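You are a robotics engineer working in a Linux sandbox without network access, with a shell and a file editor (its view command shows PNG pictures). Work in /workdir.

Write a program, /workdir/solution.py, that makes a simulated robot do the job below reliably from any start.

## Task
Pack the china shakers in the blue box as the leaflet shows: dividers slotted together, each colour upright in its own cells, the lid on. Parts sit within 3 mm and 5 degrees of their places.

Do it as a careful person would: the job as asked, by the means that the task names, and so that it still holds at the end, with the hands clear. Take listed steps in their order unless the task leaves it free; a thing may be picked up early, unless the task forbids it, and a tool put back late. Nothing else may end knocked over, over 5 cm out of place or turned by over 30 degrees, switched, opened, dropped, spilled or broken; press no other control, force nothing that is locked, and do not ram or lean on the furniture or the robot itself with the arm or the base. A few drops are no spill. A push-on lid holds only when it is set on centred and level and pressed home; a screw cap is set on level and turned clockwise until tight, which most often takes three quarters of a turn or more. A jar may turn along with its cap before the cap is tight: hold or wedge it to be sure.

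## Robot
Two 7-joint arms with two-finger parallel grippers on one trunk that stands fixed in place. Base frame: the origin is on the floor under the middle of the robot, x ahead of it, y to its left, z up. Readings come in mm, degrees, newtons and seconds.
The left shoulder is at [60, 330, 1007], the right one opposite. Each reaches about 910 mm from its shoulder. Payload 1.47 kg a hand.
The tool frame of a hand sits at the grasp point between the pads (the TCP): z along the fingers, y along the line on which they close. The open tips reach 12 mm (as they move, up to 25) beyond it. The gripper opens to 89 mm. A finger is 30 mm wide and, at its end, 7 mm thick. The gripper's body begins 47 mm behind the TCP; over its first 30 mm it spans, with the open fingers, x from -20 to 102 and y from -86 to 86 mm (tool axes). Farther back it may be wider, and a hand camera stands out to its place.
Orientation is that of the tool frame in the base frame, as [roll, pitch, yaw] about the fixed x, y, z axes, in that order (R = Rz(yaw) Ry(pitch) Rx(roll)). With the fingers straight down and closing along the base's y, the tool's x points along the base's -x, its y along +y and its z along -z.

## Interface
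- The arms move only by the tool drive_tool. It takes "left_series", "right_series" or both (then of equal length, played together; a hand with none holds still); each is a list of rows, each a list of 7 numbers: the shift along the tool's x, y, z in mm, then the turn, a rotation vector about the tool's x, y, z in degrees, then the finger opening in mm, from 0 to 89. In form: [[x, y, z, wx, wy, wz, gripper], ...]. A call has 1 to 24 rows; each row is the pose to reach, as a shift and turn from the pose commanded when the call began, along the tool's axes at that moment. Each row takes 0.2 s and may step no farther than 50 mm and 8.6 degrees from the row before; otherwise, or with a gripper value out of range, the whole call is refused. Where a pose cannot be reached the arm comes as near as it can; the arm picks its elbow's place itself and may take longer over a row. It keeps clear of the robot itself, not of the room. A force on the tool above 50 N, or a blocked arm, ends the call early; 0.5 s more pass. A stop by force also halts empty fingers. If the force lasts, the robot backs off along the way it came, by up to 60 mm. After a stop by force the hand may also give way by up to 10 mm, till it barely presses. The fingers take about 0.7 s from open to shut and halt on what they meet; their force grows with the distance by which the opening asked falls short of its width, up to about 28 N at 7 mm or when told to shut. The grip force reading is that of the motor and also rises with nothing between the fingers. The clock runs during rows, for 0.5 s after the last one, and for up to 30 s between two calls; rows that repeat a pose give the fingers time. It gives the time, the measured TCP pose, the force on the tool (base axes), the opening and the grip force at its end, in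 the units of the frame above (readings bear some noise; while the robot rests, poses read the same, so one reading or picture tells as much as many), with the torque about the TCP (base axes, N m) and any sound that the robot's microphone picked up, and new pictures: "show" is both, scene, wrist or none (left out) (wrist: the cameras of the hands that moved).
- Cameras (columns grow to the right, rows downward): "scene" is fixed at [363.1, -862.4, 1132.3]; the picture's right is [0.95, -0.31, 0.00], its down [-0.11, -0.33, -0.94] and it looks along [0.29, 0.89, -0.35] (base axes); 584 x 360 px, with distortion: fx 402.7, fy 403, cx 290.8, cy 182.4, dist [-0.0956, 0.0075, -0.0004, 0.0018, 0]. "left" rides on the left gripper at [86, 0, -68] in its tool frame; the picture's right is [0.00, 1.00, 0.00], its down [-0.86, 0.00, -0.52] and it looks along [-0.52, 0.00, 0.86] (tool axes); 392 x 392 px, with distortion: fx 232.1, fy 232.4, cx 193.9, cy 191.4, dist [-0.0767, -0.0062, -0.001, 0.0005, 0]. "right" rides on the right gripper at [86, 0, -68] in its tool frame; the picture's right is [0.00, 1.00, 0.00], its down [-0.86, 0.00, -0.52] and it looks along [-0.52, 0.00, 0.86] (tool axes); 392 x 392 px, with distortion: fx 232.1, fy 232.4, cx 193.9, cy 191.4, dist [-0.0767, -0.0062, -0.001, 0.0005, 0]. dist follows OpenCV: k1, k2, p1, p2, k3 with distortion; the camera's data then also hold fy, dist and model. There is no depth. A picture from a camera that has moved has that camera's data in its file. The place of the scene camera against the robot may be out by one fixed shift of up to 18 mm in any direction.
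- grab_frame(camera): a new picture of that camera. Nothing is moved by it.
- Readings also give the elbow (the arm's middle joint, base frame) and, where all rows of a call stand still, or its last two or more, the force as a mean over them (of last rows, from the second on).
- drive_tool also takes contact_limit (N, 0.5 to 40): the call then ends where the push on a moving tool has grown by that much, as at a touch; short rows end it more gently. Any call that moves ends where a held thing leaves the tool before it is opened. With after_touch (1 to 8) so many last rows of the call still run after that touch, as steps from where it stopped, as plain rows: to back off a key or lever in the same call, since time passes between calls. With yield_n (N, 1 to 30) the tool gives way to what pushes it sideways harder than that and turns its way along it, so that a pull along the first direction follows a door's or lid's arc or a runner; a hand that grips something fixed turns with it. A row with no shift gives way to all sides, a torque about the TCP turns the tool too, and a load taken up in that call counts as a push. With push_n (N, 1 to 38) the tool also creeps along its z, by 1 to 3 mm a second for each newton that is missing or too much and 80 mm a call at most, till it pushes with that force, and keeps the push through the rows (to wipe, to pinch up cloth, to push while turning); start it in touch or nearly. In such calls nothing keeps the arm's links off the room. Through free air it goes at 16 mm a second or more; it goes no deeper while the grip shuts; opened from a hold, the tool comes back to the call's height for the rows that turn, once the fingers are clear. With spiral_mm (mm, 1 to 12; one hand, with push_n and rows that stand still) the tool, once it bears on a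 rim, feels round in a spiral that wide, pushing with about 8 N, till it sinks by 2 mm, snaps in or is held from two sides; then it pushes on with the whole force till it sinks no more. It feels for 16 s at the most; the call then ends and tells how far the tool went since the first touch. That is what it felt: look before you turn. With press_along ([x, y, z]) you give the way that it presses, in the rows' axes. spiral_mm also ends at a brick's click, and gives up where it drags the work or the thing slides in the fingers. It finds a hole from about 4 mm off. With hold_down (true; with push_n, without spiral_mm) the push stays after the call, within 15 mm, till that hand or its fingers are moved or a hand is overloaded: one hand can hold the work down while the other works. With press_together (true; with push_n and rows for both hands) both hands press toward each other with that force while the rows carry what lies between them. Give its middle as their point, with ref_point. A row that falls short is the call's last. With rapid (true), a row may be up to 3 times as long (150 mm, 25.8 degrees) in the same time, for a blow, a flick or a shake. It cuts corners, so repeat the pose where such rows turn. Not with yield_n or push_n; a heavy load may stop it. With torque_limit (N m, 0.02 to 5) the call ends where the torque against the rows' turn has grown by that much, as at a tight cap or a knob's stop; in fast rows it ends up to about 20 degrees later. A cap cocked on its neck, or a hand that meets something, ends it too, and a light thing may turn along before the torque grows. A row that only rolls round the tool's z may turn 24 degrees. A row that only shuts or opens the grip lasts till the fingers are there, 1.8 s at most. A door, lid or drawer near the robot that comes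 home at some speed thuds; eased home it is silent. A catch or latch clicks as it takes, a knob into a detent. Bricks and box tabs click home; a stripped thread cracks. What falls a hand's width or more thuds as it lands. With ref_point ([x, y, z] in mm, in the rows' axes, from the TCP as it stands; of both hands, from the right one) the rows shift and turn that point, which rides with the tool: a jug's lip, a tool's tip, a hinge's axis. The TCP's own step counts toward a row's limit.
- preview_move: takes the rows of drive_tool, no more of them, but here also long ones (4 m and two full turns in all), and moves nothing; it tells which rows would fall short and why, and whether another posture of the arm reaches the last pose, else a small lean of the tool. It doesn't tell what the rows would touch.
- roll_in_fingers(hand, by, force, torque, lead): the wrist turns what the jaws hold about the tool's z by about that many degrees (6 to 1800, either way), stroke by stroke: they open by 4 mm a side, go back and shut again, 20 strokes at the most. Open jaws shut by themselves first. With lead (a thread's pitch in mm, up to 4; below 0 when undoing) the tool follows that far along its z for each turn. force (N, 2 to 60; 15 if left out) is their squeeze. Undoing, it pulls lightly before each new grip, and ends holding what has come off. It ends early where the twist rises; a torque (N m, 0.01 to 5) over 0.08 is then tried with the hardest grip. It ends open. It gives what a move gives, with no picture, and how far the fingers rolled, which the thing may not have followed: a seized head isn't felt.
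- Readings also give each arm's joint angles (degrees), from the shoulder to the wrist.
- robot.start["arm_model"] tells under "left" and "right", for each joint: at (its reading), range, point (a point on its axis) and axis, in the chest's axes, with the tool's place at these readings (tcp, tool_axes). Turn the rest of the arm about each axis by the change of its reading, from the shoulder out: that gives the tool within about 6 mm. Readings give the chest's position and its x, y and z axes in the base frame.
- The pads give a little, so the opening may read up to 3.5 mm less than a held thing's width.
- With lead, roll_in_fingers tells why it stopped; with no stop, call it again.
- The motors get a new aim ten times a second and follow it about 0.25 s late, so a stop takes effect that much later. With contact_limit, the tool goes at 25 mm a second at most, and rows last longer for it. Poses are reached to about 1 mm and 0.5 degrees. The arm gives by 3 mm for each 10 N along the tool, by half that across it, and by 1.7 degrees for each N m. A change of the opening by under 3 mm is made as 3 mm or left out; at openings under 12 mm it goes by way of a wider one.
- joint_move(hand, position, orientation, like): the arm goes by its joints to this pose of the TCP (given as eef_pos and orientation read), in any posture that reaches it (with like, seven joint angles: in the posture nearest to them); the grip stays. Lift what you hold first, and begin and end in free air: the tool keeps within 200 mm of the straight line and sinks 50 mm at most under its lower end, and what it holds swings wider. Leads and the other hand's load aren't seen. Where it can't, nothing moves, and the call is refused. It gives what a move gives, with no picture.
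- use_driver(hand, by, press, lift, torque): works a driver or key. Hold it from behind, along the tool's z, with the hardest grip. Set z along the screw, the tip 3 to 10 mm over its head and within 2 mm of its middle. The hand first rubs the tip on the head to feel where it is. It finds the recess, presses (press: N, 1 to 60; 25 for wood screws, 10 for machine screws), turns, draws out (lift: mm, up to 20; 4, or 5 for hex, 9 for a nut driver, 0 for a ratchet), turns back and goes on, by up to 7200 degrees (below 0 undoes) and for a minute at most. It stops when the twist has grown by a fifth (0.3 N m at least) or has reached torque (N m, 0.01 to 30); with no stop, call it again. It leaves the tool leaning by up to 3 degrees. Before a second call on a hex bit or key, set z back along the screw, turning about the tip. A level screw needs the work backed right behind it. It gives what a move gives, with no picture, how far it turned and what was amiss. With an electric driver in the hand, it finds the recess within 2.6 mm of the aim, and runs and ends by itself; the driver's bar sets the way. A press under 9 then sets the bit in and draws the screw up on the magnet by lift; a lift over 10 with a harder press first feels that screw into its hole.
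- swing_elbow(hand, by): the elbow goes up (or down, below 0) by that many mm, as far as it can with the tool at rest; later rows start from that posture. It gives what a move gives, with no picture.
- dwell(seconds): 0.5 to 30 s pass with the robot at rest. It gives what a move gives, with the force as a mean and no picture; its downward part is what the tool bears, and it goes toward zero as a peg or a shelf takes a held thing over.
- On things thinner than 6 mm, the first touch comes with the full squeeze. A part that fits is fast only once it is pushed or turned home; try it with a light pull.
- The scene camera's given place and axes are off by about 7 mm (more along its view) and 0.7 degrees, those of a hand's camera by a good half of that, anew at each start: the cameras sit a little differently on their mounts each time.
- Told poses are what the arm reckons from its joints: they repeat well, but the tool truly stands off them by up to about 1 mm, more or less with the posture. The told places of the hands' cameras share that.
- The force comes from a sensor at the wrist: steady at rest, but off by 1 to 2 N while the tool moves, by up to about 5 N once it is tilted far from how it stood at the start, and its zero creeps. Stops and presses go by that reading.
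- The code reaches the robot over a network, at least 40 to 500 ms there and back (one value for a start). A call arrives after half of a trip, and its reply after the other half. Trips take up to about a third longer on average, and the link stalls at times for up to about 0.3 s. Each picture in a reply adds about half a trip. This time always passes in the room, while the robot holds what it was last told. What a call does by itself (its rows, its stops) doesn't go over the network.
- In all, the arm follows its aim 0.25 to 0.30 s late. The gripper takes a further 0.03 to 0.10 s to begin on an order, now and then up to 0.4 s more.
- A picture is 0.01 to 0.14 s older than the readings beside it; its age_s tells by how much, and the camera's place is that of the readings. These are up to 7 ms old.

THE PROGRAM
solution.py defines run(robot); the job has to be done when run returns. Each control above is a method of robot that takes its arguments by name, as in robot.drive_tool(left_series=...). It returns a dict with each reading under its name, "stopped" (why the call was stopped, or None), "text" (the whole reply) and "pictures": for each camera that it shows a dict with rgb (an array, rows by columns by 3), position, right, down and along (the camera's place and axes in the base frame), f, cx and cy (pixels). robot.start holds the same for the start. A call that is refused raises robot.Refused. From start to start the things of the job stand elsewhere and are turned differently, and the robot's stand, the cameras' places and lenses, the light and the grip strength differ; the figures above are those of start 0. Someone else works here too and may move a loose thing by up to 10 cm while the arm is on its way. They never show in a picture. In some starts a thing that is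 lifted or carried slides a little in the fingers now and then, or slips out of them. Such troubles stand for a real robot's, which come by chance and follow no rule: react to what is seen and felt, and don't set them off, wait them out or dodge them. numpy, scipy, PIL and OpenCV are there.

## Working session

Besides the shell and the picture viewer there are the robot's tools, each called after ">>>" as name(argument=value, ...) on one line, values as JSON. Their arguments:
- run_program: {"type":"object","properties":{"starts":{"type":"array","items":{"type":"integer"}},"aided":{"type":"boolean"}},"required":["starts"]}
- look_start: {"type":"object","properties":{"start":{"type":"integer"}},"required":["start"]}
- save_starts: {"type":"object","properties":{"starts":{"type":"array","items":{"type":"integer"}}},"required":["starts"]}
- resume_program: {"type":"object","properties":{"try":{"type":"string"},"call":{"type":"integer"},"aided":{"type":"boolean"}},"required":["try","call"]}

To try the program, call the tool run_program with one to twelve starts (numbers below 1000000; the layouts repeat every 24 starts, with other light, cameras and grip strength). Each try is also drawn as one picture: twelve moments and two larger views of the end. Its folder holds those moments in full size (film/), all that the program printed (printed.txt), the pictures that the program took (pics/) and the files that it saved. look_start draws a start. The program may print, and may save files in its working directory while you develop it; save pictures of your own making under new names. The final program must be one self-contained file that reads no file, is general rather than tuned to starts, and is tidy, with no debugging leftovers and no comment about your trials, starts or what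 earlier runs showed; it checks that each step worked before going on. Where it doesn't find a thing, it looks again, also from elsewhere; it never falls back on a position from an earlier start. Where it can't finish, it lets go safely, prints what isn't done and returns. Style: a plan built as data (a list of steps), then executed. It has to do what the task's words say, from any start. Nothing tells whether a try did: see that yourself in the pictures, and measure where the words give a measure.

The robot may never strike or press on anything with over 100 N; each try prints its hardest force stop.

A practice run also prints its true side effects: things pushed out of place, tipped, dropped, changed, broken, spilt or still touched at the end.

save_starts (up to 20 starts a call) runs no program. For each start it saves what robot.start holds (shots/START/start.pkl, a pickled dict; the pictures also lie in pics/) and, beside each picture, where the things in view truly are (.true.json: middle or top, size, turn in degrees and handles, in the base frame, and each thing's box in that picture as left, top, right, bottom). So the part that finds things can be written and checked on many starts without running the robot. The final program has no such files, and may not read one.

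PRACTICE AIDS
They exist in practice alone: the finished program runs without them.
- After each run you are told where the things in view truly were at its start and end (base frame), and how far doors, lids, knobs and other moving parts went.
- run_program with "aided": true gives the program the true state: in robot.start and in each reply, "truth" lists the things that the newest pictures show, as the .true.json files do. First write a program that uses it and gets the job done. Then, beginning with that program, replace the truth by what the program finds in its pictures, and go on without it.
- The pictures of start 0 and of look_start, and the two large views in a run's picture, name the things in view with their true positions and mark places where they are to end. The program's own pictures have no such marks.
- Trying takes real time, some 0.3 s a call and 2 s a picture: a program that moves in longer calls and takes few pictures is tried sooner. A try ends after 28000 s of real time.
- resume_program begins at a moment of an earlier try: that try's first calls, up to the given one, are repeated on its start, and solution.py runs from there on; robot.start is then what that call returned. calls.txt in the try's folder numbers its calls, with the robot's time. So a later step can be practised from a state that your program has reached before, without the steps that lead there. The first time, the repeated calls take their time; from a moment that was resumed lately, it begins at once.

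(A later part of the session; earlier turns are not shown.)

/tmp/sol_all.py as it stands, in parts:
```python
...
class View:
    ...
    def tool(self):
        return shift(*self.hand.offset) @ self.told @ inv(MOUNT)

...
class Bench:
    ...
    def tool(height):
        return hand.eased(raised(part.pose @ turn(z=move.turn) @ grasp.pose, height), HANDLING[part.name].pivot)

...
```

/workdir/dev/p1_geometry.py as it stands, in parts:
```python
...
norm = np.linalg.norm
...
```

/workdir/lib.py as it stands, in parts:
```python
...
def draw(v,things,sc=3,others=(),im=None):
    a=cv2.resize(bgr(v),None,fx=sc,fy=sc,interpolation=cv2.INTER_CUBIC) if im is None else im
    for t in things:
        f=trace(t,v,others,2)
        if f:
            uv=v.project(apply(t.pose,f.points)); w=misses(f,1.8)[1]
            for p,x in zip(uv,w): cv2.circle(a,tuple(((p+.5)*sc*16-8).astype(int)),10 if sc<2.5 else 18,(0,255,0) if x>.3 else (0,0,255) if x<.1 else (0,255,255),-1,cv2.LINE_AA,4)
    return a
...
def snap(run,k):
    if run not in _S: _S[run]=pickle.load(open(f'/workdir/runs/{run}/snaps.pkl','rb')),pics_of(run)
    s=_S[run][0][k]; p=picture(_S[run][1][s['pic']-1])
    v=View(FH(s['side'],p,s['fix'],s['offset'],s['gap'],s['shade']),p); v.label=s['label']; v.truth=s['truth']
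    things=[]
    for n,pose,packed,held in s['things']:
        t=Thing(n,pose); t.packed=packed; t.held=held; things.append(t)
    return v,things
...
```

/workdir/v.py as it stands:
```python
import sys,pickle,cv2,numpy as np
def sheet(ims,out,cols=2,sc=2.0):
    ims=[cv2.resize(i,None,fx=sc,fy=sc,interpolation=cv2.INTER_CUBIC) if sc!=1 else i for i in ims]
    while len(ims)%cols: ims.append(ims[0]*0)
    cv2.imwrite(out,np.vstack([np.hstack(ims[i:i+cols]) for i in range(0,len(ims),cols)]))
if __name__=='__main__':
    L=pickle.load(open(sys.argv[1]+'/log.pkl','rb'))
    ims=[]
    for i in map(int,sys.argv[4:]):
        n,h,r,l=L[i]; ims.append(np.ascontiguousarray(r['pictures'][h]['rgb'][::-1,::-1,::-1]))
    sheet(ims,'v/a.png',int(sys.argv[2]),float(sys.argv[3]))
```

```bash
cd /workdir && cat dev/p9x_job.py dev/z_debug.py
```

```text
# --------------------------------------------------------------------------
# Handling the parts
# --------------------------------------------------------------------------

def ease(hand, goal, step, force):
    """Go gently to a pose; tells whether something was touched on the way."""
    stopped = hand.drive(hand.route([goal], step), contact_limit=force)
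    if stopped or apart(hand.pose, goal)[0] > 1.3: LOG('ease', stopped and stopped[:80].replace('the force on the tool changed by as much as was asked', 'touch')[11:45], (hand.pose[:3, 3] - goal[:3, 3]), round(apart(hand.pose, goal)[1], 1), 'F', hand.force, 'gap', hand.gap)
    return bool(stopped)


def sight(bench, view, part):
    """Correct a part's place by a close picture; tells whether it is still there."""
    if part is bench.box:
        return bench.measure_box(view)
    before = part.pose
    fit({part: ASKEW if part.tilt > 2 else AT_REST}, [view], bench.standing, (14, 8, 4, 2))
    share, count = support(part, [view], bench.standing)
    LOG('sight', part.name, part.middle - apply(before, part.shape.middle), round(apart(before, part.pose)[1], 1), round(share, 2), count, TRUTH(part), view=view)
    if share > 0.33 and count > 10:
        return True
    part.pose = before
    return False


def holds(hand):
    return hand.gap > 1.5


def check_grip(bench, hand):
    """Take a picture, and find from it whether the load has slid or swung between the fingers."""
    view, part = hand.look(), hand.load
    if not holds(hand):
        raise Trouble(f'the {part.name} has slipped from the fingers')
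    options = [(0.3, hand.grip)]
    for slide, swing in itertools.product((0, 4), range(-4, 5)):
        guess = part.at(hand.pose @ shift(z=slide) @ about(PINCH * UP, turn(y=swing * HANDLING[part.name].swing)) @ hand.first_grip)
        fit({guess: doubt((1.2, 0.4, 2), (0.5, 0.05, 0.5), hand.pose[:3, :3])}, [view], (), (5, 3, 2))
        grip = inv(hand.pose) @ guess.pose
        moved = norm(apply(grip @ inv(hand.first_grip), PINCH * UP) - PINCH * UP)
        options.append((support(guess, [view])[0] - 0.01 * moved - 0.08 * np.sqrt(abs(swing)), grip))
    merit, hand.grip = max(options, key=lambda option: option[0])
    part.pose = hand.pose @ hand.grip
    change = hand.grip @ inv(hand.first_grip)
    LOG('grip', part.name, apply(change, PINCH * UP) - PINCH * UP, turn_of(change), round(merit, 2), TRUTH(part), view=view)
    return view


def clasp(bench, move):
    """Come down on a part and shut the fingers; gives the part's pose between them."""
    hand, part, grasp = move.hand, move.part, move.grasp

    def tool(height):
        return hand.eased(raised(part.pose @ turn(z=move.turn) @ grasp.pose, height), HANDLING[part.name].pivot)

    LOG('clasp', hand.side, part.name, part.middle, round(part.tilt), 'lean', lean_of(tool(0)), 'spin', round(hand.spin(tool(0))), 'cost', round(move.cost, 1))
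    bench.use(hand)
    hand.order = grasp.opening
    bench.travel(hand, tool(60))
    for height in (28, 0):
        if not sight(bench, hand.look(), part):
            raise Trouble(f'the {part.name} is no longer where it was')
        if ease(hand, tool(height), 6 if height else 4, 5):
            raise Trouble(f'something is in the way over the {part.name}')
    if not sight(bench, hand.look(), part):
        raise Trouble(f'the {part.name} is no longer where it was')
    if apart(hand.pose, tool(0))[0] > 1.5:
        ease(hand, tool(0), 2, 5)
    error = inv(hand.pose) @ part.pose @ turn(z=move.turn) @ grasp.pose
    hand.open_to(0)
    LOG('shut', hand.gap, round(grasp.width, 1), error[:3, 3], turn_of(error), 'F', hand.force, 'J', np.round(hand.joints))
    if not holds(hand) or abs(hand.gap - grasp.width) > 5:
        hand.open_to(grasp.opening)
        raise Trouble(f'the fingers did not shut on the {part.name} as they should')
    return shift(error[0, 3], 0, error[2, 3]) @ turn(y=turn_of(error)[1]) @ inv(grasp.pose)


def take(bench, move):
    hand, part = move.hand, move.part
    hand.grip = hand.first_grip = clasp(bench, move)
    hand.load, hand.origin, part.packed = part, hand.pose @ hand.grip, None
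    hand.move(hand.eased(drawn_up(hand.pose, 16)), step=4)
    LOG('lifted', hand.gap, hand.force)
    hand.move(bench.aloft(hand, hand.pose), step=16)
    check_grip(bench, hand)


def let_go(hand):
    """Open the fingers and draw them up clear of the part."""
    if hand.load:
        hand.load.pose = hand.pose @ hand.grip
    hand.open_to(release_gap(hand.gap))
    hand.load = None
    hand.move(hand.eased(raised(hand.pose, 20)), hand.eased(raised(hand.pose, 50)), step=10)


def set_down(bench, hand, goal):
    """Set the load down on the table, in about this pose."""
    def tool(height):
        return hand.eased(drawn_up(goal @ inv(hand.grip), height))

    bench.travel(hand, tool(40))
    check_grip(bench, hand)
    touched = ease(hand, tool(18), 5, 4) or ease(hand, tool(-12), 1.5, 3)
    if not touched or (hand.pose @ hand.grip)[2, 3] > goal[2, 3] + 8:
        raise Trouble(f'the {hand.load.name} found no footing')
    let_go(hand)


def relay(bench, part, keep_out=()):
    """Move a shaker to where it is easier to take, and upright if that can be done in one go."""
    if part.tilt > 7:
        inspect(bench, part)
    move = relay_move(bench, part, keep_out)
    if not move.hand:
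        raise Trouble(f'the {part.name} shaker cannot be got at')
    LOG('relay', part.name, move.goal[:3, 3], round(angle_between(move.goal[:3, 2], UP)))
    take(bench, move)
    set_down(bench, move.hand, move.goal)
    if part.tilt < 14:
        part.pose = shift(*part.pose[:2, 3], TABLE + BOARD * bench.on_board(part))
    else:
        inspect(bench, part)


def inspect(bench, part):
    """Look closely, from several sides, at a part that does not stand squarely."""
    hand = bench.nearest_hand(part.middle)
    bench.use(hand)
    hand.order = 0.0
    views = bench.look_at(hand, part.middle, (-90, 0, 90), 220)
    before = part.pose
    fit({part: LOOSE}, views, bench.standing, (8, 5))
    bench.refine(part, views)
    share, count = support(part, views, bench.standing)
    LOG('inspect', part.name, part.middle - apply(before, part.shape.middle), round(apart(before, part.pose)[1], 1), round(part.tilt), round(share, 2), count, TRUTH(part), view=views[-1])
    if share < 0.45:
        raise Trouble(f'the {part.name} is no longer where it was')


def slide_box(bench, way):
    """Lead the box over the table by its collar."""
    move = sliding_move(bench, way)
    if not move.hand:
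        raise Trouble('the box cannot be taken by its collar')
    hand = move.hand
    clasp(bench, move)
    tool = inv(bench.box.pose) @ hand.pose
    start = hand.pose
    stopped = hand.drive(hand.way(start, way[0] @ tool, 3) + [pose @ tool for pose in way[1:] + way[-1:]], contact_limit=15)
    LOG('slid', stopped, hand.force, xyyaw(way[0]), xyyaw(way[-1]))
    bench.place_box(shift(z=start[2, 3] - hand.pose[2, 3]) @ hand.pose @ inv(tool))
    let_go(hand)
    bench.find_box(hand)


def bring_box_in_reach(bench, steps):
    """Slide the box to where the arms can do the steps, if they cannot well do them where it stands."""
    for _ in range(COUNTS['box'] + 2 * len(SHAKERS)):
        way, in_way = box_way(bench, steps)
        LOG('box_way', xyyaw(bench.box.pose), way and xyyaw(way[-1]), [thing.name for thing in in_way])
        if not in_way:
            return slide_box(bench, way) if way else None
        relay(bench, max(in_way, key=lambda thing: thing.tilt), [bench.box.at(pose) for pose in way[::6] + way[-1:]])


def line_up(bench, hand, seat, height):
    """Bring the load over its seat, till a picture shows it there; tells whether the box has stayed in place."""
    for _ in range(4):
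        goal = raised(bench.box.pose @ seat, height) @ inv(hand.grip)
        touched = ease(hand, hand.eased(goal), 5, 4)
        if not bench.measure_box(check_grip(bench, hand)):
            return False
        if touched:
            raise Trouble(f'the {hand.load.name} has met something over the box')
        miss = inv(raised(bench.box.pose @ seat, height)) @ hand.load.pose
        LOG('miss', miss[:3, 3], turn_of(miss))
        if norm(miss[:2, 3]) < 0.7 and norm(turn_of(miss)) < 0.7:
            break
    return True


def lower(bench, hand, seat):
    """Let the load down into its seat, and press it home; tells whether it got there."""
    handling = HANDLING[hand.load.name]
    start = hand.pose
    height = (inv(bench.box.pose @ seat) @ start @ hand.grip)[2, 3]

    def down_to(level, step, force):
        ease(hand, raised(start, level - height), step, force)
        return height + hand.pose[2, 3] - start[2, 3]

    if down_to(handling.depth - 8, 1.2, 4) > handling.depth - 5:
        return False
    left = down_to(6, 3, 6)
    if left < 8:
        left = down_to(-10, 1.2, 3)
    LOG('touched', round(left, 2))
    if handling.press and left < min(12, handling.depth):
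        left = down_to(-4 - handling.press, 1.5, handling.press)
        LOG('pressed', round(left, 2), hand.force, hand.reply[hand.side + '_wrist_torque'])
    return left < 5


def misfit(bench, part, place):
    """How far a part is from a place in the box: 1 is as far as it may be."""
    seat = part.at(bench.box.pose @ place)
    turned = min(apart(seat.pose @ turn(z=angle), part.pose)[1] for angle in HALVES)
    return max(norm(part.middle - seat.middle) / HANDLING[part.name].tolerance, (part.tilt if part.name in SHAKERS else turned) / 3)


def insert(bench, hand, place):
    """Bring the load to its place in the box and leave it there."""
    part = hand.load
    depth = HANDLING[part.name].depth
    for offset in ((0, 0), (0, 0), (1.5, 0), (-1.5, 0), (0, 1.5), (0, -1.5)):
        _, seat = best_seat(bench, hand, part, Grasp(inv(hand.grip), hand.gap, 0, 0), place)
        if seat is None:
            raise Trouble(f'the {part.name} cannot be brought to its place as it is held')
        seat = seat @ shift(*offset)
        hover = bench.aloft(hand, bench.box.pose @ seat @ inv(hand.grip))
        LOG('insert', part.name, offset, 'lean', lean_of(hover), 'spin', round(hand.spin(hover)), 'slack', round(hand.slack(hover)))
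        bench.travel(hand, hover)
        if not (bench.measure_box(check_grip(bench, hand)) and line_up(bench, hand, seat, depth + 6)):
            bench.find_box(hand)
        elif lower(bench, hand, seat):
            hand.grip = inv(hand.pose) @ raised(hand.pose @ hand.grip, (bench.box.pose @ seat - hand.pose @ hand.grip)[2, 3])
            let_go(hand)
            view = hand.look()
            if part.name != 'lid':
                bench.measure_box(view)
            if not sight(bench, view, part):
                raise Trouble(f'the {part.name} is not to be seen in its place')
            miss = inv(bench.box.pose @ seat) @ part.pose
            LOG('PLACED', part.name, miss[:3, 3], turn_of(miss), round(misfit(bench, part, place), 1), hand.reply['t'])
            return
    raise Trouble(f'the {part.name} does not go into its place')


# --------------------------------------------------------------------------
# The job
# --------------------------------------------------------------------------

Step = namedtuple('Step', 'part place')

ROWS = (('red', 'red', 'yellow', 'yellow'), ('blue', 'blue', 'green', 'green'), ('white', 'white', 'black', 'black'))
PLAN = [*(Step('long divider', shift(0, y * PITCH, FLOOR)) for y in (0.5, -0.5)),
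        *(Step('short divider', shift(x * PITCH, 0, FLOOR) @ turn(z=90)) for x in (-1, 0, 1)),
        *(Step(colour, shift((column - 1.5) * PITCH, (1 - row) * PITCH, FLOOR))
          for row, colours in enumerate(ROWS) for column, colour in enumerate(colours)),
        Step('lid', shift(z=LEDGE))]


def fetch(bench, steps):
    """Get the part for the first of the steps into a hand, and give that hand."""
    name, place = steps[0]
    for _ in range(5):
        parts = [part for part in bench.loose(name) if bench.in_box(part)] or bench.loose(name)
        if not parts:
            raise Trouble(f'no {name} is to be seen')
        if name == 'lid':
            inspect(bench, parts[0])
        move = packing_move(bench, parts, place)
        if move.hand and name in SHAKERS and move.part.tilt > 7:
            inspect(bench, move.part)
            move = packing_move(bench, parts, place)
        if move.hand:
            take(bench, move)
            return move.hand
        if name in SHAKERS:
            relay(bench, min(parts, key=lambda part: part.tilt))
        else:
            bring_box_in_reach(bench, steps)
    raise Trouble(f'no {name} can be brought to its place')


def put_back(bench, hand):
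    """Free a hand: a shaker is stood at a free spot, anything else goes back to where it was taken."""
    part, goal = hand.load, hand.origin
    if part.name in SHAKERS:
        poses, costs = spot_poses(bench, part, *free_spots(bench, part, [], 35), (0, -9, 9, 95, -95))
        _, goal = best_set_down(bench, hand, part, Grasp(inv(hand.grip), hand.gap, 0, 0), poses, costs)
    set_down(bench, hand, hand.origin if goal is None else goal)


def recover(bench):
    """Get clear of whatever went wrong, with empty hands."""
    hand = bench.active
    if hand:
        if hand.load and not holds(hand):
            bench.things.remove(hand.load)
            hand.load = None
        hand.drive(hand.route([bench.aloft(hand, hand.pose)], 12))
        if hand.load:
            put_back(bench, hand)


def steps_left(bench):
    """Tick off the steps whose part is in its place, and give the others."""
    for step in PLAN:
        if not any(thing.packed is step for thing in bench.things):
            for part in bench.loose(step.part):
                if part in bench.standing and misfit(bench, part, step.place) < 1:
                    part.packed = step
    return [step for step in PLAN if not any(thing.packed is step for thing in bench.things)]


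def do_next_step(bench, steps):
    if len(steps) == len(PLAN):
        bring_box_in_reach(bench, steps)
    insert(bench, fetch(bench, steps), steps[0].place)


def run(robot):
    bench = Bench(robot)
    for hand in sorted(bench.hands, key=lambda hand: abs(hand.pose[1, 3])):
        hand.order = 0.0
        hand.repose(hand.rest)
        hand.open_to(0)
    steps, troubles, sure = PLAN, 0, False
    for _ in range(30):
        try:
            if not sure:
                recover(bench)
                bench.take_stock()
                sure = True
            steps = steps_left(bench)
            if not steps:
                break
            do_next_step(bench, steps)
        except Trouble as trouble:
            LOG('TROUBLE', trouble)
            print(trouble)
            troubles, sure = troubles + 1, False
            if troubles > 3:
                break
    print('left', len(steps))
    bench.park(bench.active)


import pickle, time, traceback
np.set_printoptions(precision=1, suppress=True, linewidth=250)
DBG = dict(out=open('dbg.txt', 'w'), snaps=[], count=0, truth=[], bench=None, t0=time.process_time())
def xyyaw(T): return np.r_[T[:3, 3], bearing(T[:3, 0])]
def LOG(*a, view=None):
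    b = DBG['bench']
    tag = ''
    if view is not None:
        tag = f'#{len(DBG["snaps"])} '
        h = view.hand
        DBG['snaps'].append(dict(label=' '.join(map(str, a[:2])), pic=view.number, side=h.side, fix=h.fix, offset=h.offset, gap=view.gap, shade=h.table_shade,
                                 things=[(t.name, t.pose, bool(t.packed), t is h.load) for t in b.things], truth=view.truth))
    print(tag + ' '.join(' '.join(str(x).split()).replace('[ ', '[').replace(' ]', ']') for x in a), file=DBG['out'], flush=True)
def TRUTH(part):
    c = [t for t in DBG['truth'] or [] if t['name'].startswith(part.name) and ('box' not in t['name']) or part.name == 'box' and 'box' in t['name']]
    if not c: return ''
    t = min(c, key=lambda t: norm(np.array(t['centre']) - part.middle))
    return f"true{np.array(t['centre']) - part.middle} t{t.get('tilt')}" + (f" y{(t['yaw'] - xyyaw(part.pose)[3] + 90) % 180 - 90:.1f}" if part.name not in SHAKERS else '')
_view = View.__init__
def _init(self, hand, picture):
    _view(self, hand, picture); self.number = DBG['count']; self.truth = DBG['truth']
View.__init__ = _init
_bench = Bench.__init__
def _binit(self, robot):
    DBG['bench'] = self; _bench(self, robot)
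Bench.__init__ = _binit
class _Robot:
    def __init__(s, r): s.r = r; s.start = r.start; s.Refused = r.Refused
    def __getattr__(s, n):
        f = getattr(s.r, n)
        def call(**k):
            r = f(**k)
            if n == 'grab_frame': DBG['count'] += 1; DBG['truth'] = r.get('truth')
            for l in r.get('text', '').split('\n'):
                if 'sound' in l.lower() or 'heard' in l.lower(): LOG('SOUND', l[:200])
            return r
        return call
_run = run
def run(robot):
    try:
        _run(_Robot(robot))
    except BaseException:
        LOG(traceback.format_exc()); print(traceback.format_exc()[-400:])
    LOG('cpu', round(time.process_time() - DBG['t0']))
    pickle.dump(DBG['snaps'], open('snaps.pkl', 'wb'))
```

```bash
cd /workdir && cat lib.py ed.py t_find.py
```

```text
import pickle,glob,types,sys,time,cv2,numpy as np
from v import sheet
np.set_printoptions(precision=2,suppress=True,linewidth=200)
src=''.join(open(f).read() for f in sorted(glob.glob('/workdir/dev/p[0-9]*.py')))
open('/tmp/sol_all.py','w').write(src)
def LOG(*a,**k): pass
def TRUTH(p): return ""
exec(compile(src,'/tmp/sol_all.py','exec'),globals())
class Fake:
    def __init__(s,start): s.start=start
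def load(run,start=None):
    L=pickle.load(open(f'/workdir/runs/{run}/log.pkl','rb'))
    st=L[0][2] if L[0][0]=='start' else pickle.load(open(f'/workdir/shots/{run.split("start")[1]}/start.pkl','rb'))
    H={s:Hand(Fake(st),s) for s in ('left','right')}
    V={}
    for k,s in enumerate(H): V[-1-k]=View(H[s],st['pictures'][s]); V[-1-k].name='start'
    for i,(n,h,r,l) in enumerate(L):
        if h is None: continue
        H[h].read(l); V[i]=View(H[h],r['pictures'][h]); V[i].name=n; V[i].truth=r.get('truth')
    return H,V,L
def bgr(v): return np.ascontiguousarray(v.rgb[...,::-1]).astype(np.uint8)
def truths(L):
    T={}
    for n,h,r,l in L:
        if n=='lift': break
        for t in r.get('truth') or []:
            c=np.array(t['centre']); k=T.setdefault(t['name'],[])
            if all(norm(c-np.array(u['centre']))>12 for u in k): k.append(t)
    return T
class Plot:
    def __init__(s,xr,yr,step=(.2,.2),n=700):
        s.xr,s.yr,s.n=xr,yr,n; s.im=np.full((n,n,3),255,np.uint8)
        for x in np.arange(np.ceil(xr[0]/step[0])*step[0],xr[1],step[0]):
            u=int(s.uv(x,0)[0]); s.im[:,u]=215; cv2.putText(s.im,f'{x:.3g}' if abs(x)>1e-6 else '0',(u+1,n-4),0,.35,(0,0,0))
        for y in np.arange(np.ceil(yr[0]/step[1])*step[1],yr[1],step[1]):
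            u=int(s.uv(0,y)[1]); s.im[min(u,n-1)]=215; cv2.putText(s.im,f'{y:.3g}' if abs(y)>1e-6 else '0',(1,u-2),0,.35,(0,0,0))
    def uv(s,x,y): return (x-s.xr[0])/(s.xr[1]-s.xr[0])*s.n,(s.yr[1]-y)/(s.yr[1]-s.yr[0])*s.n
    def dots(s,x,y,c,r=1):
        for u,v in zip(*s.uv(np.array(x),np.array(y))): cv2.circle(s.im,(int(u),int(v)),r,c,-1)
COL={'red':(0,0,255),'yellow':(0,200,220),'blue':(255,0,0),'green':(0,170,0),'white':(255,0,255),'black':(0,0,0),'cream':(220,220,0),'card':(20,70,140),'navy':(120,40,0),'wood':(100,170,255),'tab':(80,0,140),'table':(150,150,150)}
def tonemap(v):
    o=np.zeros((392,392,3))+60.
    for k in ('table','wood','card','tab','white','cream','black','navy','red','yellow','blue','green'):
        t=v.tone(k)[...,None]; o=o*(1-t)+t*np.array(COL[k])
    return o.astype(np.uint8)
def draw(v,things,sc=3,others=(),im=None):
    a=cv2.resize(bgr(v),None,fx=sc,fy=sc,interpolation=cv2.INTER_CUBIC) if im is None else im
    for t in things:
        f=trace(t,v,others,2)
        if f:
            uv=v.project(apply(t.pose,f.points)); w=misses(f,1.8)[1]
            for p,x in zip(uv,w): cv2.circle(a,tuple(((p+.5)*sc*16-8).astype(int)),10 if sc<2.5 else 18,(0,255,0) if x>.3 else (0,0,255) if x<.1 else (0,255,255),-1,cv2.LINE_AA,4)
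    return a
def crop(v,things,pt,r,size=400,others=(),dots=True):
    c=v.project(np.array(pt,float)); rp=r*232/max(apply(inv(v.pose),pt)[2],30); sc=size/(2*rp)
    M=np.array([[sc,0,size/2-sc*c[0]],[0,sc,size/2-sc*c[1]]]); a=cv2.warpAffine(bgr(v),M,(size,size),flags=cv2.INTER_CUBIC)
    for t in things if dots else ():
        f=trace(t,v,others,2)
        if f:
            uv=v.project(apply(t.pose,f.points)); w=misses(f,1.8)[1]
            for p,x in zip(uv@M[:,:2].T+M[:,2],w): cv2.circle(a,tuple((p*16).astype(int)),18,(0,255,0) if x>.3 else (0,0,255) if x<.1 else (0,255,255),-1,cv2.LINE_AA,4)
    return a
def xyyaw(T): return np.r_[T[:3,3],bearing(T[:3,0])]
from scipy.spatial import cKDTree
def measure(make,params,jobs,free=None,rounds=(3,2,2,2),sig=3.0):
    """jobs: list of (freedom dict, views, hands, others, things using make)"""
    free=free or list(params)
    for reach in rounds:
        sh=make(**params); dsh=[make(**{**params,k:params[k]+0.01}) for k in free]
        N=np.eye(len(free))/sig**2; b=np.zeros(len(free)); res=[]
        for freedom,views,hands,others,using in jobs:
            for t in using: t.shape=sh
            fit(freedom,views,others,(reach,),hands)
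            movers=list(freedom)+list(hands); n=6*len(movers); P=len(free)
            A=np.zeros((n+P,n+P)); A[:n,:n]=np.diag(np.concatenate([freedom.get(m,MOUNT_DOUBT) for m in movers])**-2.); g=np.zeros(n+P)
            for t in using:
                for v in views:
                    f=trace(t,v,others,reach)
                    if not f: continue
                    w_,wt=misses(f,reach*.5); wt=wt*min(1,np.sqrt(40/len(wt))); lo,lc=levers(f); J=np.zeros((len(wt),n+P))
                    i=movers.index(t); J[:,6*i:6*i+6]=lo
                    if v.hand in movers: i=movers.index(v.hand); J[:,6*i:6*i+6]=lc
                    eye=apply(inv(t.pose),v.eye)
                    for k,s2 in enumerate(dsh):
                        pts=s2.edges[:,0] if isinstance(s2,Blocks) else s2.outline(eye).points
                        d,ix=cKDTree(pts).query(f.points); J[:,n+k]=np.where(d<.1,((pts[ix]-f.points)*lo[:,:3]).sum(1)/0.01,0)
                    A+=J.T@(J*wt[:,None]); g+=J.T@(w_*wt); res.append(w_[wt>.05])
            K=A[n:,:n]@inv(A[:n,:n]); N+=A[n:,n:]-K@A[:n,n:]; b+=g[n:]-K@g[:n]
        d=np.linalg.solve(N,b)
        for k,x in zip(free,d): params[k]=float(params[k]+x)
    print({k:round(v,2) for k,v in params.items()},'sd',np.sqrt(np.diag(inv(N))),'rms',np.concatenate(res).std())
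    return params
def fixes(H): return ' '.join(f'{h.side[0]}{np.r_[h.fix[:3,3],turn_of(h.fix)]}' for h in H.values())
def rv(v,T,o,ex,ey,xr,yr,sc,grid=10,gam=1):
    xs=np.arange(xr[0],xr[1],1/sc);ys=np.arange(yr[1],yr[0],-1/sc);X,Y=np.meshgrid(xs,ys)
    uv=v.project(apply(T,np.array(o)+X[...,None]*np.array(ex)+Y[...,None]*np.array(ey))).astype(np.float32)
    im=cv2.remap((255*(bgr(v)/255)**gam).astype(np.uint8),uv,None,cv2.INTER_CUBIC); o=im.copy()
    for x in range(int(np.ceil(xr[0]/grid))*grid,int(xr[1]),grid): u=int(round((x-xr[0])*sc)); o[:,u]=(0,255,255); cv2.putText(im,str(x),(u,10),0,.33,(0,255,255))
    for y in range(int(np.floor(yr[1]/grid))*grid,int(yr[0]),-grid): u=int(round((yr[1]-y)*sc)); o[u]=(0,255,255); cv2.putText(im,str(y),(0,u),0,.33,(0,255,255))
    return cv2.addWeighted(im,.8,o,.2,0)
FR=(20,20,1,.1,.1,10)
def calib(run):
    H,V,L=load(run); T=truths(L); t=T['blue shaker box'][0]; ref=shift(*t['centre'][:2],740)@turn(z=t['yaw'])
    for h in H.values():
        box=Thing('box',BOX,ref); vs=[v for v in V.values() if v.hand is h and v.name!='lift' and (norm(v.eye-box.middle)<420 or v.name=='start')]
        fit({box:FR},vs,reaches=(12,8,5,3,2),hands=[h])
        if len(vs)>3:
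            for v in V.values():
                if v.hand is h: v.told=shift(*ref[:3,3]-box.pose[:3,3])@v.told
    return H,V,L,T,Thing('box',BOX,ref)
def cal(run):
    import os
    f=f'/tmp/cal_{run}.pkl'
    if not os.path.exists(f):
        H,V,L,T,box=calib(run); pickle.dump(({s:h.fix for s,h in H.items()},{i:v.told for i,v in V.items()},box.pose),open(f,'wb'))
    H,V,L=load(run); fx,told,bp=pickle.load(open(f,'rb'))
    for s in H: H[s].fix=fx[s]
    for i in V: V[i].told=told[i]
    return H,V,L,truths(L),Thing('box',bp)
RUNS=[f'010_start{n}' for n in range(24,36)]
def survey(V): return [v for v in V.values() if v.name in('survey','box','start')]

def bench_of(run):
    H,V,L,T,box=cal(run); b=Bench(Fake(L[0][2])); b.hands=list(H.values()); b.views=survey(V); b.table=Table(b.hands)
    for v in b.views: b.table.add(v)
    return b,T
def tr(T,name):
    return [t for k in T if k.startswith(name) and 'box' not in k for t in T[k]]
def stocked(run):
    b,T=bench_of(run); b.things=[Thing(n,p) for n,p in pickle.load(open(f'/tmp/things_{run}.pkl','rb'))]
    return b,T
def planview(b,extra=(),size=520):
    P=Plot((-560,760),(300,1000),(100,100),size); P.uv=lambda y,x:((760-y)/1320*size*1.6,(1000-x)/1320*size*1.6)
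    P.im=np.full((int(size*1.6*700/1320),int(size*1.6),3),255,np.uint8)
    g=b.table.grid[b.table.top.depth(b.table.grid)>0]; P.dots(g[:,1],g[:,0],(215,215,215),3)
    for t in sorted(b.things,key=lambda t:t.name!='board'):
        s=t.skin(6); P.dots(s[:,1],s[:,0],COL.get(t.name,{'board':(150,200,255),'box':(200,100,0),'lid':(100,50,0)}.get(t.name,(60,90,140))),1)
    for t in extra: s=t.skin(12); P.dots(s[:,1],s[:,0],(255,0,255),0)
    return P.im
import json
def pics_of(run): return [f for f in sorted(glob.glob(f'/workdir/runs/{run}/pics/*.json'),key=lambda f:int(f.split('/')[-1].split('_')[0])) if 'true' not in f and '/000_' not in f]
def picture(f):
    d=json.load(open(f)); d['rgb']=cv2.imread(f.replace('.json','.png'))[...,::-1].copy(); return d
class FH(Hand):
    def __init__(s,side,pic,fix,offset,gap,shade):
        s.side,s.lens,s.fix,s.offset,s.gap,s.table_shade=side,Lens(pic),fix,offset,gap,shade
_S={}
def snap(run,k):
    if run not in _S: _S[run]=pickle.load(open(f'/workdir/runs/{run}/snaps.pkl','rb')),pics_of(run)
    s=_S[run][0][k]; p=picture(_S[run][1][s['pic']-1])
    v=View(FH(s['side'],p,s['fix'],s['offset'],s['gap'],s['shade']),p); v.label=s['label']; v.truth=s['truth']
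    things=[]
    for n,pose,packed,held in s['things']:
        t=Thing(n,pose); t.packed=packed; t.held=held; things.append(t)
    return v,things
def show(run,ks,sc=1.3,cols=3,out='v/a.png',names=None):
    ims=[]
    for k in ks:
        v,th=snap(run,k); a=draw(v,[t for t in th if t.name not in('board','leaflet') and (names is None or t.name in names)],sc,th); cv2.putText(a,f'{k} {v.label}'[:30],(3,14),0,.5,(0,255,255)); ims.append(a)
    sheet(ims,out,cols,1)
def replay(run,n,fixes=None):
    """A bench with the first n pictures of a run (fingers shut), without moving."""
    k=int(run.split('start')[1])%24
    st=pickle.load(open(f'/workdir/shots/{k}/start.pkl','rb'))
    st=dict(st); st['pictures']={s:picture(f'/workdir/runs/{run}/pics/000_{s}.json') for s in ('left','right','scene')}
    b=Bench(Fake(st))
    for f in pics_of(run)[:n]:
        h=b.hands['right' in f.split('/')[-1]]; h.gap=0.0
        b.views.append(View(h,picture(f))); b.table.add(b.views[-1])
    for h,x in zip(b.hands,fixes or ()):
        h.offset=np.array(x[:3],float); h.fix=shift(*x[3:6])@turn(*x[6:])
    return b
def sub(f,*pairs):
    f='/workdir/dev/'+f; s=open(f).read()
    for a,b in pairs:
        assert s.count(a)==1,(f,a,s.count(a))
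        s=s.replace(a,b)
    open(f,'w').write(s)
def cut(f,a,b,new):
    f='/workdir/dev/'+f; s=open(f).read(); assert s.count(a)==1,(a,s.count(a))
    i=s.index(a); j=s.index(b,i+1) if b else len(s)
    open(f,'w').write(s[:i]+new+s[j:])
from lib import *
import lib
for r in (sys.argv[2:] or RUNS)[int(sys.argv[1])::2]:
    b,T=bench_of(r); t=time.time(); log=[]
    lib.LOG=lambda *a: log.append(a)
    b.find_large_things(); b.find_parts()
    o=[]
    for x in b.things[5:]:
        U=tr(T,x.name); sh=support(x,b.views_of(x),b.things)[0]; f=filling(x,b.views_of(x),b.things) if x.name in SHAKERS else 1
        e=min(norm(x.middle-u['centre']) for u in U) if U else 0
        if e>4 or sh<.68 or f<.75 or x.tilt>60: o.append(f"{x.name[:3]} {sh:.2f} f{f:.2f} e{e:.0f} {x.middle.round()} {x.tilt:.0f}")
    print(r,round(time.time()-t),{n:b.missing(n) for n in COUNTS if b.missing(n)},' | '.join(o))
    print('   rejects',*[f'{a[0]}{a[1]} {a[3]} {a[4]} f{a[5]};' for a in log if a[0] in SHAKERS and a[3]*min(1,a[5]/.7)>.42 and all(norm(a[1]-x.middle)>25 for x in b.things[10:])])
    for x in b.all('black'):
        if x.tilt>60: print('   black',[(a[2],float(a[3])) for a in log if a[0]=='black' and norm(a[1]-x.middle)<25])
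    pickle.dump([(x.name,x.pose) for x in b.things],open(f'/tmp/things_{r}.pkl','wb'))
```

```bash
cd /workdir && for s in 49 50; do echo == $s; cut -c1-190 runs/014_start$s/dbg.txt | awk '/clasp left short/{p=1} p' | head -60; done
```

```text
== 49
clasp left short divider [557.7 349.3 767.3] 0 lean [-0. 0.] spin -83 cost 12.5
elbow -143 -63 [45. -38. -42. 126. -24. 84. 24.] [17. -28. -23. 127. -11. 79. 11.] [-4.1 83. 25.8] [0.5 0.1]
#34 sight short divider [-3.3 -1. 0.] 3.2 0.53 109 true[4.6 0.7 0.7] t0 y-2.7
#35 sight short divider [1.2 0.4 0.1] 0.6 0.56 129 true[3.4 0.3 0.6] t0 y-2.1
#36 sight short divider [0.3 0.3 0.] 0.6 0.56 118 true[3.1 0. 0.5] t0 y-1.6
shut 3.2 3 [-0.5 -0.5 -0.4] [-0.4 0. 0.7] F [1. -0.9 0.7] J [-14. 21. 13. 122. -7. 38. -75.]
lifted 2.7 [0. -0.2 0.2]
#37 grip short divider [0.4 0. -1.4] [0.2 -0. -0.1] 0.89 true[1. -0.4 -1.1] t0 y-0.1
insert short divider (0, 0) lean [-0.3 -0.] spin -54 slack 34
#38 grip short divider [0.3 0.1 -1.] [0.2 -0. -0.1] 0.89 true[1.5 0. -0.4] t0 y-0.6
#39 measure_box [0.8 -0.4 0.5 0.1] 1.0 211 true[1.3 0.8 -0.8] t0 y0.5
#40 grip short divider [0.3 0. -1.1] [0.2 -0. -0.1] 0.91 true[0.8 -0.3 0.] t0 y0.4
#41 measure_box [-0. 0.7 -0.3 -0.] 1.0 179 true[1.3 0. -0.4] t0 y0.5
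miss [-0.1 0.1 0.7] [0.1 0.1 0.1]
ease row 9 (left hand): the force on th [0.3 -0.1 9.6] 0.1 F [-0.1 -0.1 1.3] gap 2.7
touched -0.39
ease row 9 (left hand): the force on th [0.8 0. 18.5] 0.2 F [0.3 -0.1 1.] gap 2.7
pressed -0.49 [0.3 -0.1 1.] [-0.08, 0.0, 0.02]
#42 measure_box [-0.1 0. 0.1 -0.] 1.0 175 true[1.4 -1. -0.5] t0 y-0.4
#43 sight short divider [-1.4 3.5 -0.] 0.1 0.92 129 true[2.5 -3.7 -0.3] t0 y-0.4
PLACED short divider [-3.5 0.4 -0.] [0.1 -0.1 0.] 1.2 271.0
clasp left short divider [684.5 89.7 764.3] 0 lean [-0.1 -0.2] spin -55 cost 15.3
#44 sight short divider [0.5 -1.4 -0.] 0.1 0.93 102 true[2. -2.3 -0.3] t0 y-0.4
#45 sight short divider [-0.1 1.3 -0.1] 0.2 0.89 124 true[2.1 -3.6 -0.2] t0 y-0.4
#46 sight short divider [-0.1 -0.1 -0.1] 0.2 0.9 111 true[2.2 -3.5 -0.1] t0 y-0.5
shut 2.7 3 [-0.4 -0.1 0.7] [-0. 0.2 -0.] F [0. 0. 0.3] J [11. 52. 15. 70. -14. 59. -48.]
lifted 2.7 [-0.1 0.1 0.4]
#47 grip short divider [-0. 0.2 0.4] [-0.1 0. -0.1] 0.84 true[2.2 -3.9 0.7] t0 y-0.5
insert short divider (0, 0) lean [-0.2 0.2] spin -54 slack 33
#48 grip short divider [-0.1 0.2 0.4] [-0.1 0. -0.1] 0.85 true[2.1 -4.1 0.7] t1 y0.4
#49 measure_box [0. -0.5 -0.1 0.] 1.0 211 true[1.3 -0.5 -0.4] t0 y-0.5
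#50 grip short divider [0.6 0.1 0.1] [-0.1 -0. -0.1] 0.82 true[2.1 -2.6 0.2] t0 y-0.6
#51 measure_box [0. 0.1 0.1 0.1] 1.0 180 true[1.3 -0.6 -0.5] t0 y-0.5
miss [1.2 -0.6 -0.4] [-0.2 -0.2 0.]
#52 grip short divider [0.7 0.2 0.1] [-0.1 0. -0.1] 0.85 true[1.8 -2.7 -0.2] t0 y-0.6
#53 measure_box [0.2 0.1 0. 0.] 1.0 178 true[1.1 -0.8 -0.5] t0 y-0.6
miss [0.4 -0.3 -0.1] [-0.2 -0.2 0.]
ease row 13 (left hand): the force on t [0. 0.2 3.6] 0.6 F [-0.1 0.1 1.1] gap 2.7
insert short divider (0, 0) lean [-0.2 0.2] spin -54 slack 33
#54 grip short divider [0.7 0.4 3.] [-0.2 0. -0.1] 0.83 true[2.8 -3.1 3.6] t2 y-0.5
#55 measure_box [0.1 -0.5 -0.1 -0.2] 1.0 214 true[2. -0.3 -0.5] t0 y-0.4
#56 grip short divider [0.9 0.3 2.8] [-0.1 -0. -0.1] 0.86 true[2. -3.2 3.6] t2 y-0.5
#57 measure_box [0. -0. 0.1 0.] 1.0 181 true[1.9 -0.2 -0.6] t0 y-0.4
miss [-0. -0.5 0.] [0.2 0.2 0.1]
ease None [0.7 -0.1 1.2] 0.4 F [-0.5 0.6 2.7] gap 2.7
ease row 3 (left hand): the force on th [0.4 -0.2 27.] 0.2 F [0.2 0.3 0.9] gap 2.7
touched 33.02
insert short divider (1.5, 0) lean [-0.2 0.2] spin -54 slack 31
#58 grip short divider [0.7 0.4 3.7] [-0. 0. -0.1] 0.83 true[2.6 -3.3 4.2] t4 y-0.5
#59 measure_box [0.2 -0.4 -0.2 -0.2] 0.99 214 true[1.7 0.2 -0.3] t0 y-0.2
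#60 grip short divider [0.5 0.4 4.7] [-0.1 0. -0.1] 0.86 true[2.6 -3.7 5.7] t4 y-0.0
#61 measure_box [0.4 0.2 0.2 0.] 0.99 183 true[1.3 -0. -0.5] t0 y-0.2
miss [-0.1 -0.2 -0.9] [-0.1 -0.1 -0.2]
ease row 3 (left hand): the force on th [0.3 0.1 24.8] 0.1 F [-0.1 -0.3 1.] gap 2.7
touched 30.79
insert short divider (-1.5, 0) lean [-0.3 0.1] spin -55 slack 31
#62 grip short divider [1.2 0.4 0.2] [-0.1 0. -0.1] 0.84 true[2.4 -2.9 0.6] t4 y-0.0
#63 measure_box [-0.2 -0.2 -0.1 -0.] 1.0 218 true[1.5 0.2 -0.4] t0 y-0.2
#64 grip short divider [0.3 0.5 5.1] [-0. 0. -0.1] 0.86 true[3.2 -4.4 5.5] t5 y-0.5
#65 measure_box [-0.1 0.2 -0.1 0.1] 1.0 179 true[1.6 -0. -0.3] t0 y-0.3
== 50
clasp left short divider [204.1 624.7 767.3] 0 lean [0. -0.] spin 68 cost 8.3
#30 sight short divider [-0.1 0.2 0.1] 0.1 0.7 102 true[-0. 0.1 0.6] t0 y0.2
#31 sight short divider [1.4 -3.4 0.1] 1.9 0.41 129 true[-1.4 3.5 0.5] t0 y2.0
#32 sight short divider [0.4 -0.9 -0.] 0.1 0.38 118 true[-1.8 4.4 0.6] t0 y2.1
shut 3.2 3 [-0.7 -0.6 -0.] [0.2 -0.2 0.4] F [0.4 -0.1 0.] J [-39. -8. -26. 158. -7. 28. 72.]
lifted 2.8 [0.2 -0.2 -0.3]
#33 grip short divider [0.9 -0.3 0.7] [-0.1 -0. 0.] 0.65 true[-2.9 3.5 1.9] t0 y-0.3
insert short divider (0, 0) lean [-0.2 0.3] spin 47 slack 307
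#34 grip short divider [0.8 -0. 0.4] [-0. 0. 0.1] 0.64 true[0.9 3.8 1.1] t0 y0.2
#35 measure_box [0.5 0.4 0.3 -0.1] 1.0 219 true[-1.1 -0.6 -0.4] t0 y0.1
#36 grip short divider [0.4 -0.3 4.1] [-0.1 -3. -0.1] 0.66 true[1.6 4.2 4.6] t0 y-0.1
#37 measure_box [-0.3 -0.2 0.3 0.1] 0.99 181 true[-0.8 -0.4 -0.7] t0 y0.1
miss [-1.9 1.2 -4.3] [-0.1 3.1 0.2]
#38 grip short divider [0.8 -0.1 0.6] [-0.1 -0. 0.] 0.68 true[1.1 3.3 1.2] t3 y-0.4
#39 measure_box [0.5 0. -0.4 0.1] 0.96 223 true[-1.3 -0.4 -0.3] t0 y-0.0
miss [1.8 -0.3 4.5] [0.4 -3.1 -0.6]
#40 grip short divider [0.9 -0.1 0.6] [-0.1 0. -0.1] 0.63 true[1.5 3.1 0.6] t0 y-0.3
#41 measure_box [-0.8 -0.2 0.4 -0.] 0.99 184 true[-0.5 -0.3 -0.7] t0 y-0.0
miss [-0.1 -0.1 -0.3] [-0.2 0.2 0.3]
ease row 11 (left hand): the force on t [0. 0. 4.9] 0.5 F [0. -0.6 0.4] gap 2.8
insert short divider (0, 0) lean [-0.1 0.2] spin 47 slack 307
#42 grip short divider [0.6 -0. -1.] [-0. -0. -0.] 0.66 true[1. 3.4 -0.] t1 y-0.1
#43 measure_box [0.5 0.2 0. -0.1] 1.0 221 true[-0.9 -0.4 -0.7] t0 y0.1
#44 grip short divider [0.1 -0.2 1.9] [-0.1 -0. -0.1] 0.69 true[1.6 3.5 2.5] t1 y-0.2
#45 measure_box [-0.2 0. -0.4 0.1] 0.98 184 true[-0.7 -0.4 -0.3] t0 y0.1
miss [-0.9 0. -1.8] [-0. 0.1 0.3]
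#46 grip short divider [0.2 -0.1 1.4] [-0.1 0. 0.1] 0.68 true[1.4 3.3 1.9] t1 y0.5
#47 measure_box [-0. -0. 0.1 -0.] 0.99 184 true[-0.7 -0.4 -0.4] t0 y0.1
miss [0.5 0.3 -0.2] [0.1 -0.4 -0.4]
ease None [0.8 0.1 1.1] 0.4 F [-2.1 -1.9 5.7] gap 2.8
ease row 3 (left hand): the force on th [0.1 0.1 27.2] 0.3 F [0.2 0.1 -0.3] gap 2.8
touched 33.15
insert short divider (1.5, 0) lean [-0. 0.1] spin 47 slack 305
#48 grip short divider [1.9 -0.4 2.8] [-0.1 -0. -0.4] 0.62 true[1.4 2. 4.4] t4 y-0.0
#49 measure_box [0.1 1. -0. -0.3] 1.0 224 true[0.2 -0.5 -0.4] t0 y-0.6
#50 grip short divider [1.6 -0.2 4.5] [-0.1 -0. -0.] 0.59 true[1.4 3.1 6.1] t5 y0.3
#51 measure_box [0.1 -0. -0.2 0.] 0.99 190 true[0.1 -0.5 -0.1] t0 y-0.6
miss [0.1 -0.1 -1.2] [0.1 -0.2 0.]
ease row 5 (left hand): the force on th [0.2 0.7 22.1] 0.1 F [0.4 -0.4 -0.3] gap 2.8
touched 28.14
insert short divider (-1.5, 0) lean [0. 0.1] spin 47 slack 306
#52 grip short divider [1.7 -0.3 -0.7] [0. -0. -0.4] 0.64 true[1.4 2.3 1.] t6 y-1.0
#53 measure_box [0.2 0.4 0.1 -0.1] 1.0 226 true[-0. -0.9 -0.2] t0 y-0.5
#54 grip short divider [0.7 -0.6 6.6] [-0.2 0. -0.5] 0.58 true[1.3 3.3 7.9] t6 y-0.5
#55 measure_box [-0.1 -0. 0.1 -0.] 0.99 183 true[0.1 -0.9 -0.3] t0 y-0.5
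miss [-1.2 0.3 -7.2] [-0.4 -0.1 0.]
#56 grip short divider [0.6 -0.6 6.5] [-0.2 0. -0.5] 0.53 true[2.5 3.2 8.8] t6 y-0.5
#57 measure_box [-0.1 -0. -0.2 -0.] 0.98 190 true[0.2 -0.9 -0.1] t0 y-0.5
miss [0.1 -0.1 0.2] [0.1 0.1 0.]
ease row 5 (left hand): the force on th [0.5 0.4 20.2] 0.1 F [0.2 -0.4 -0.3] gap 2.8
touched 26.18
insert short divider (0, 1.5) lean [-0.1 0.1] spin 46 slack 304
#58 grip short divider [1.5 -0.2 -0.7] [0.1 -0. -0.5] 0.61 true[1.4 2.9 1.] t6 y-0.6
#59 measure_box [0.5 0.3 -0.1 -0.1] 1.0 227 true[-0.3 -1.2 -0.1] t0 y-0.3
#60 grip short divider [0.4 -0.6 6.9] [-0.3 0. -0.5] 0.55 true[1.7 3.8 8.4] t6 y-1.0
#61 measure_box [0.1 -0.4 0.2 0.1] 0.97 180 true[-0.3 -0.8 -0.3] t0 y-0.4
miss [-0.6 0.5 -7.6] [-0.3 0. -0.4]
#62 grip short divider [2. -0.5 2.9] [0. 3. -0.3] 0.59 true[1.2 2. 4.6] t7 y-0.3
#63 measure_box [-0.3 -0. -0.7 -0.] 0.99 190 true[-0.1 -0.8 0.4] t0 y-0.4
miss [2.8 -0.3 4.9] [0.6 -3.3 -0.1]
```

```bash
cd /workdir && export OMP_NUM_THREADS=1 OPENBLAS_NUM_THREADS=1 && cat > t.py <<'E'
from lib import *
ims=[]
for run,ks in (('014_start49',(36,40,43)),('014_start50',(30,32,41))):
    for k in ks:
        v,th=snap(run,k)
        d=[t for t in th if t.name=='short divider']
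        t=min(d,key=lambda t:norm(t.middle-v.tool[:3,3]))
        a=draw(v,[t],1.5,th); cv2.putText(a,f'{run} {k} {v.label}'[:40],(3,14),0,.5,(0,255,255)); ims.append(a)
sheet(ims,'v/a.png',3,1)
E
python3 t.py
```

```text
(no output)
```

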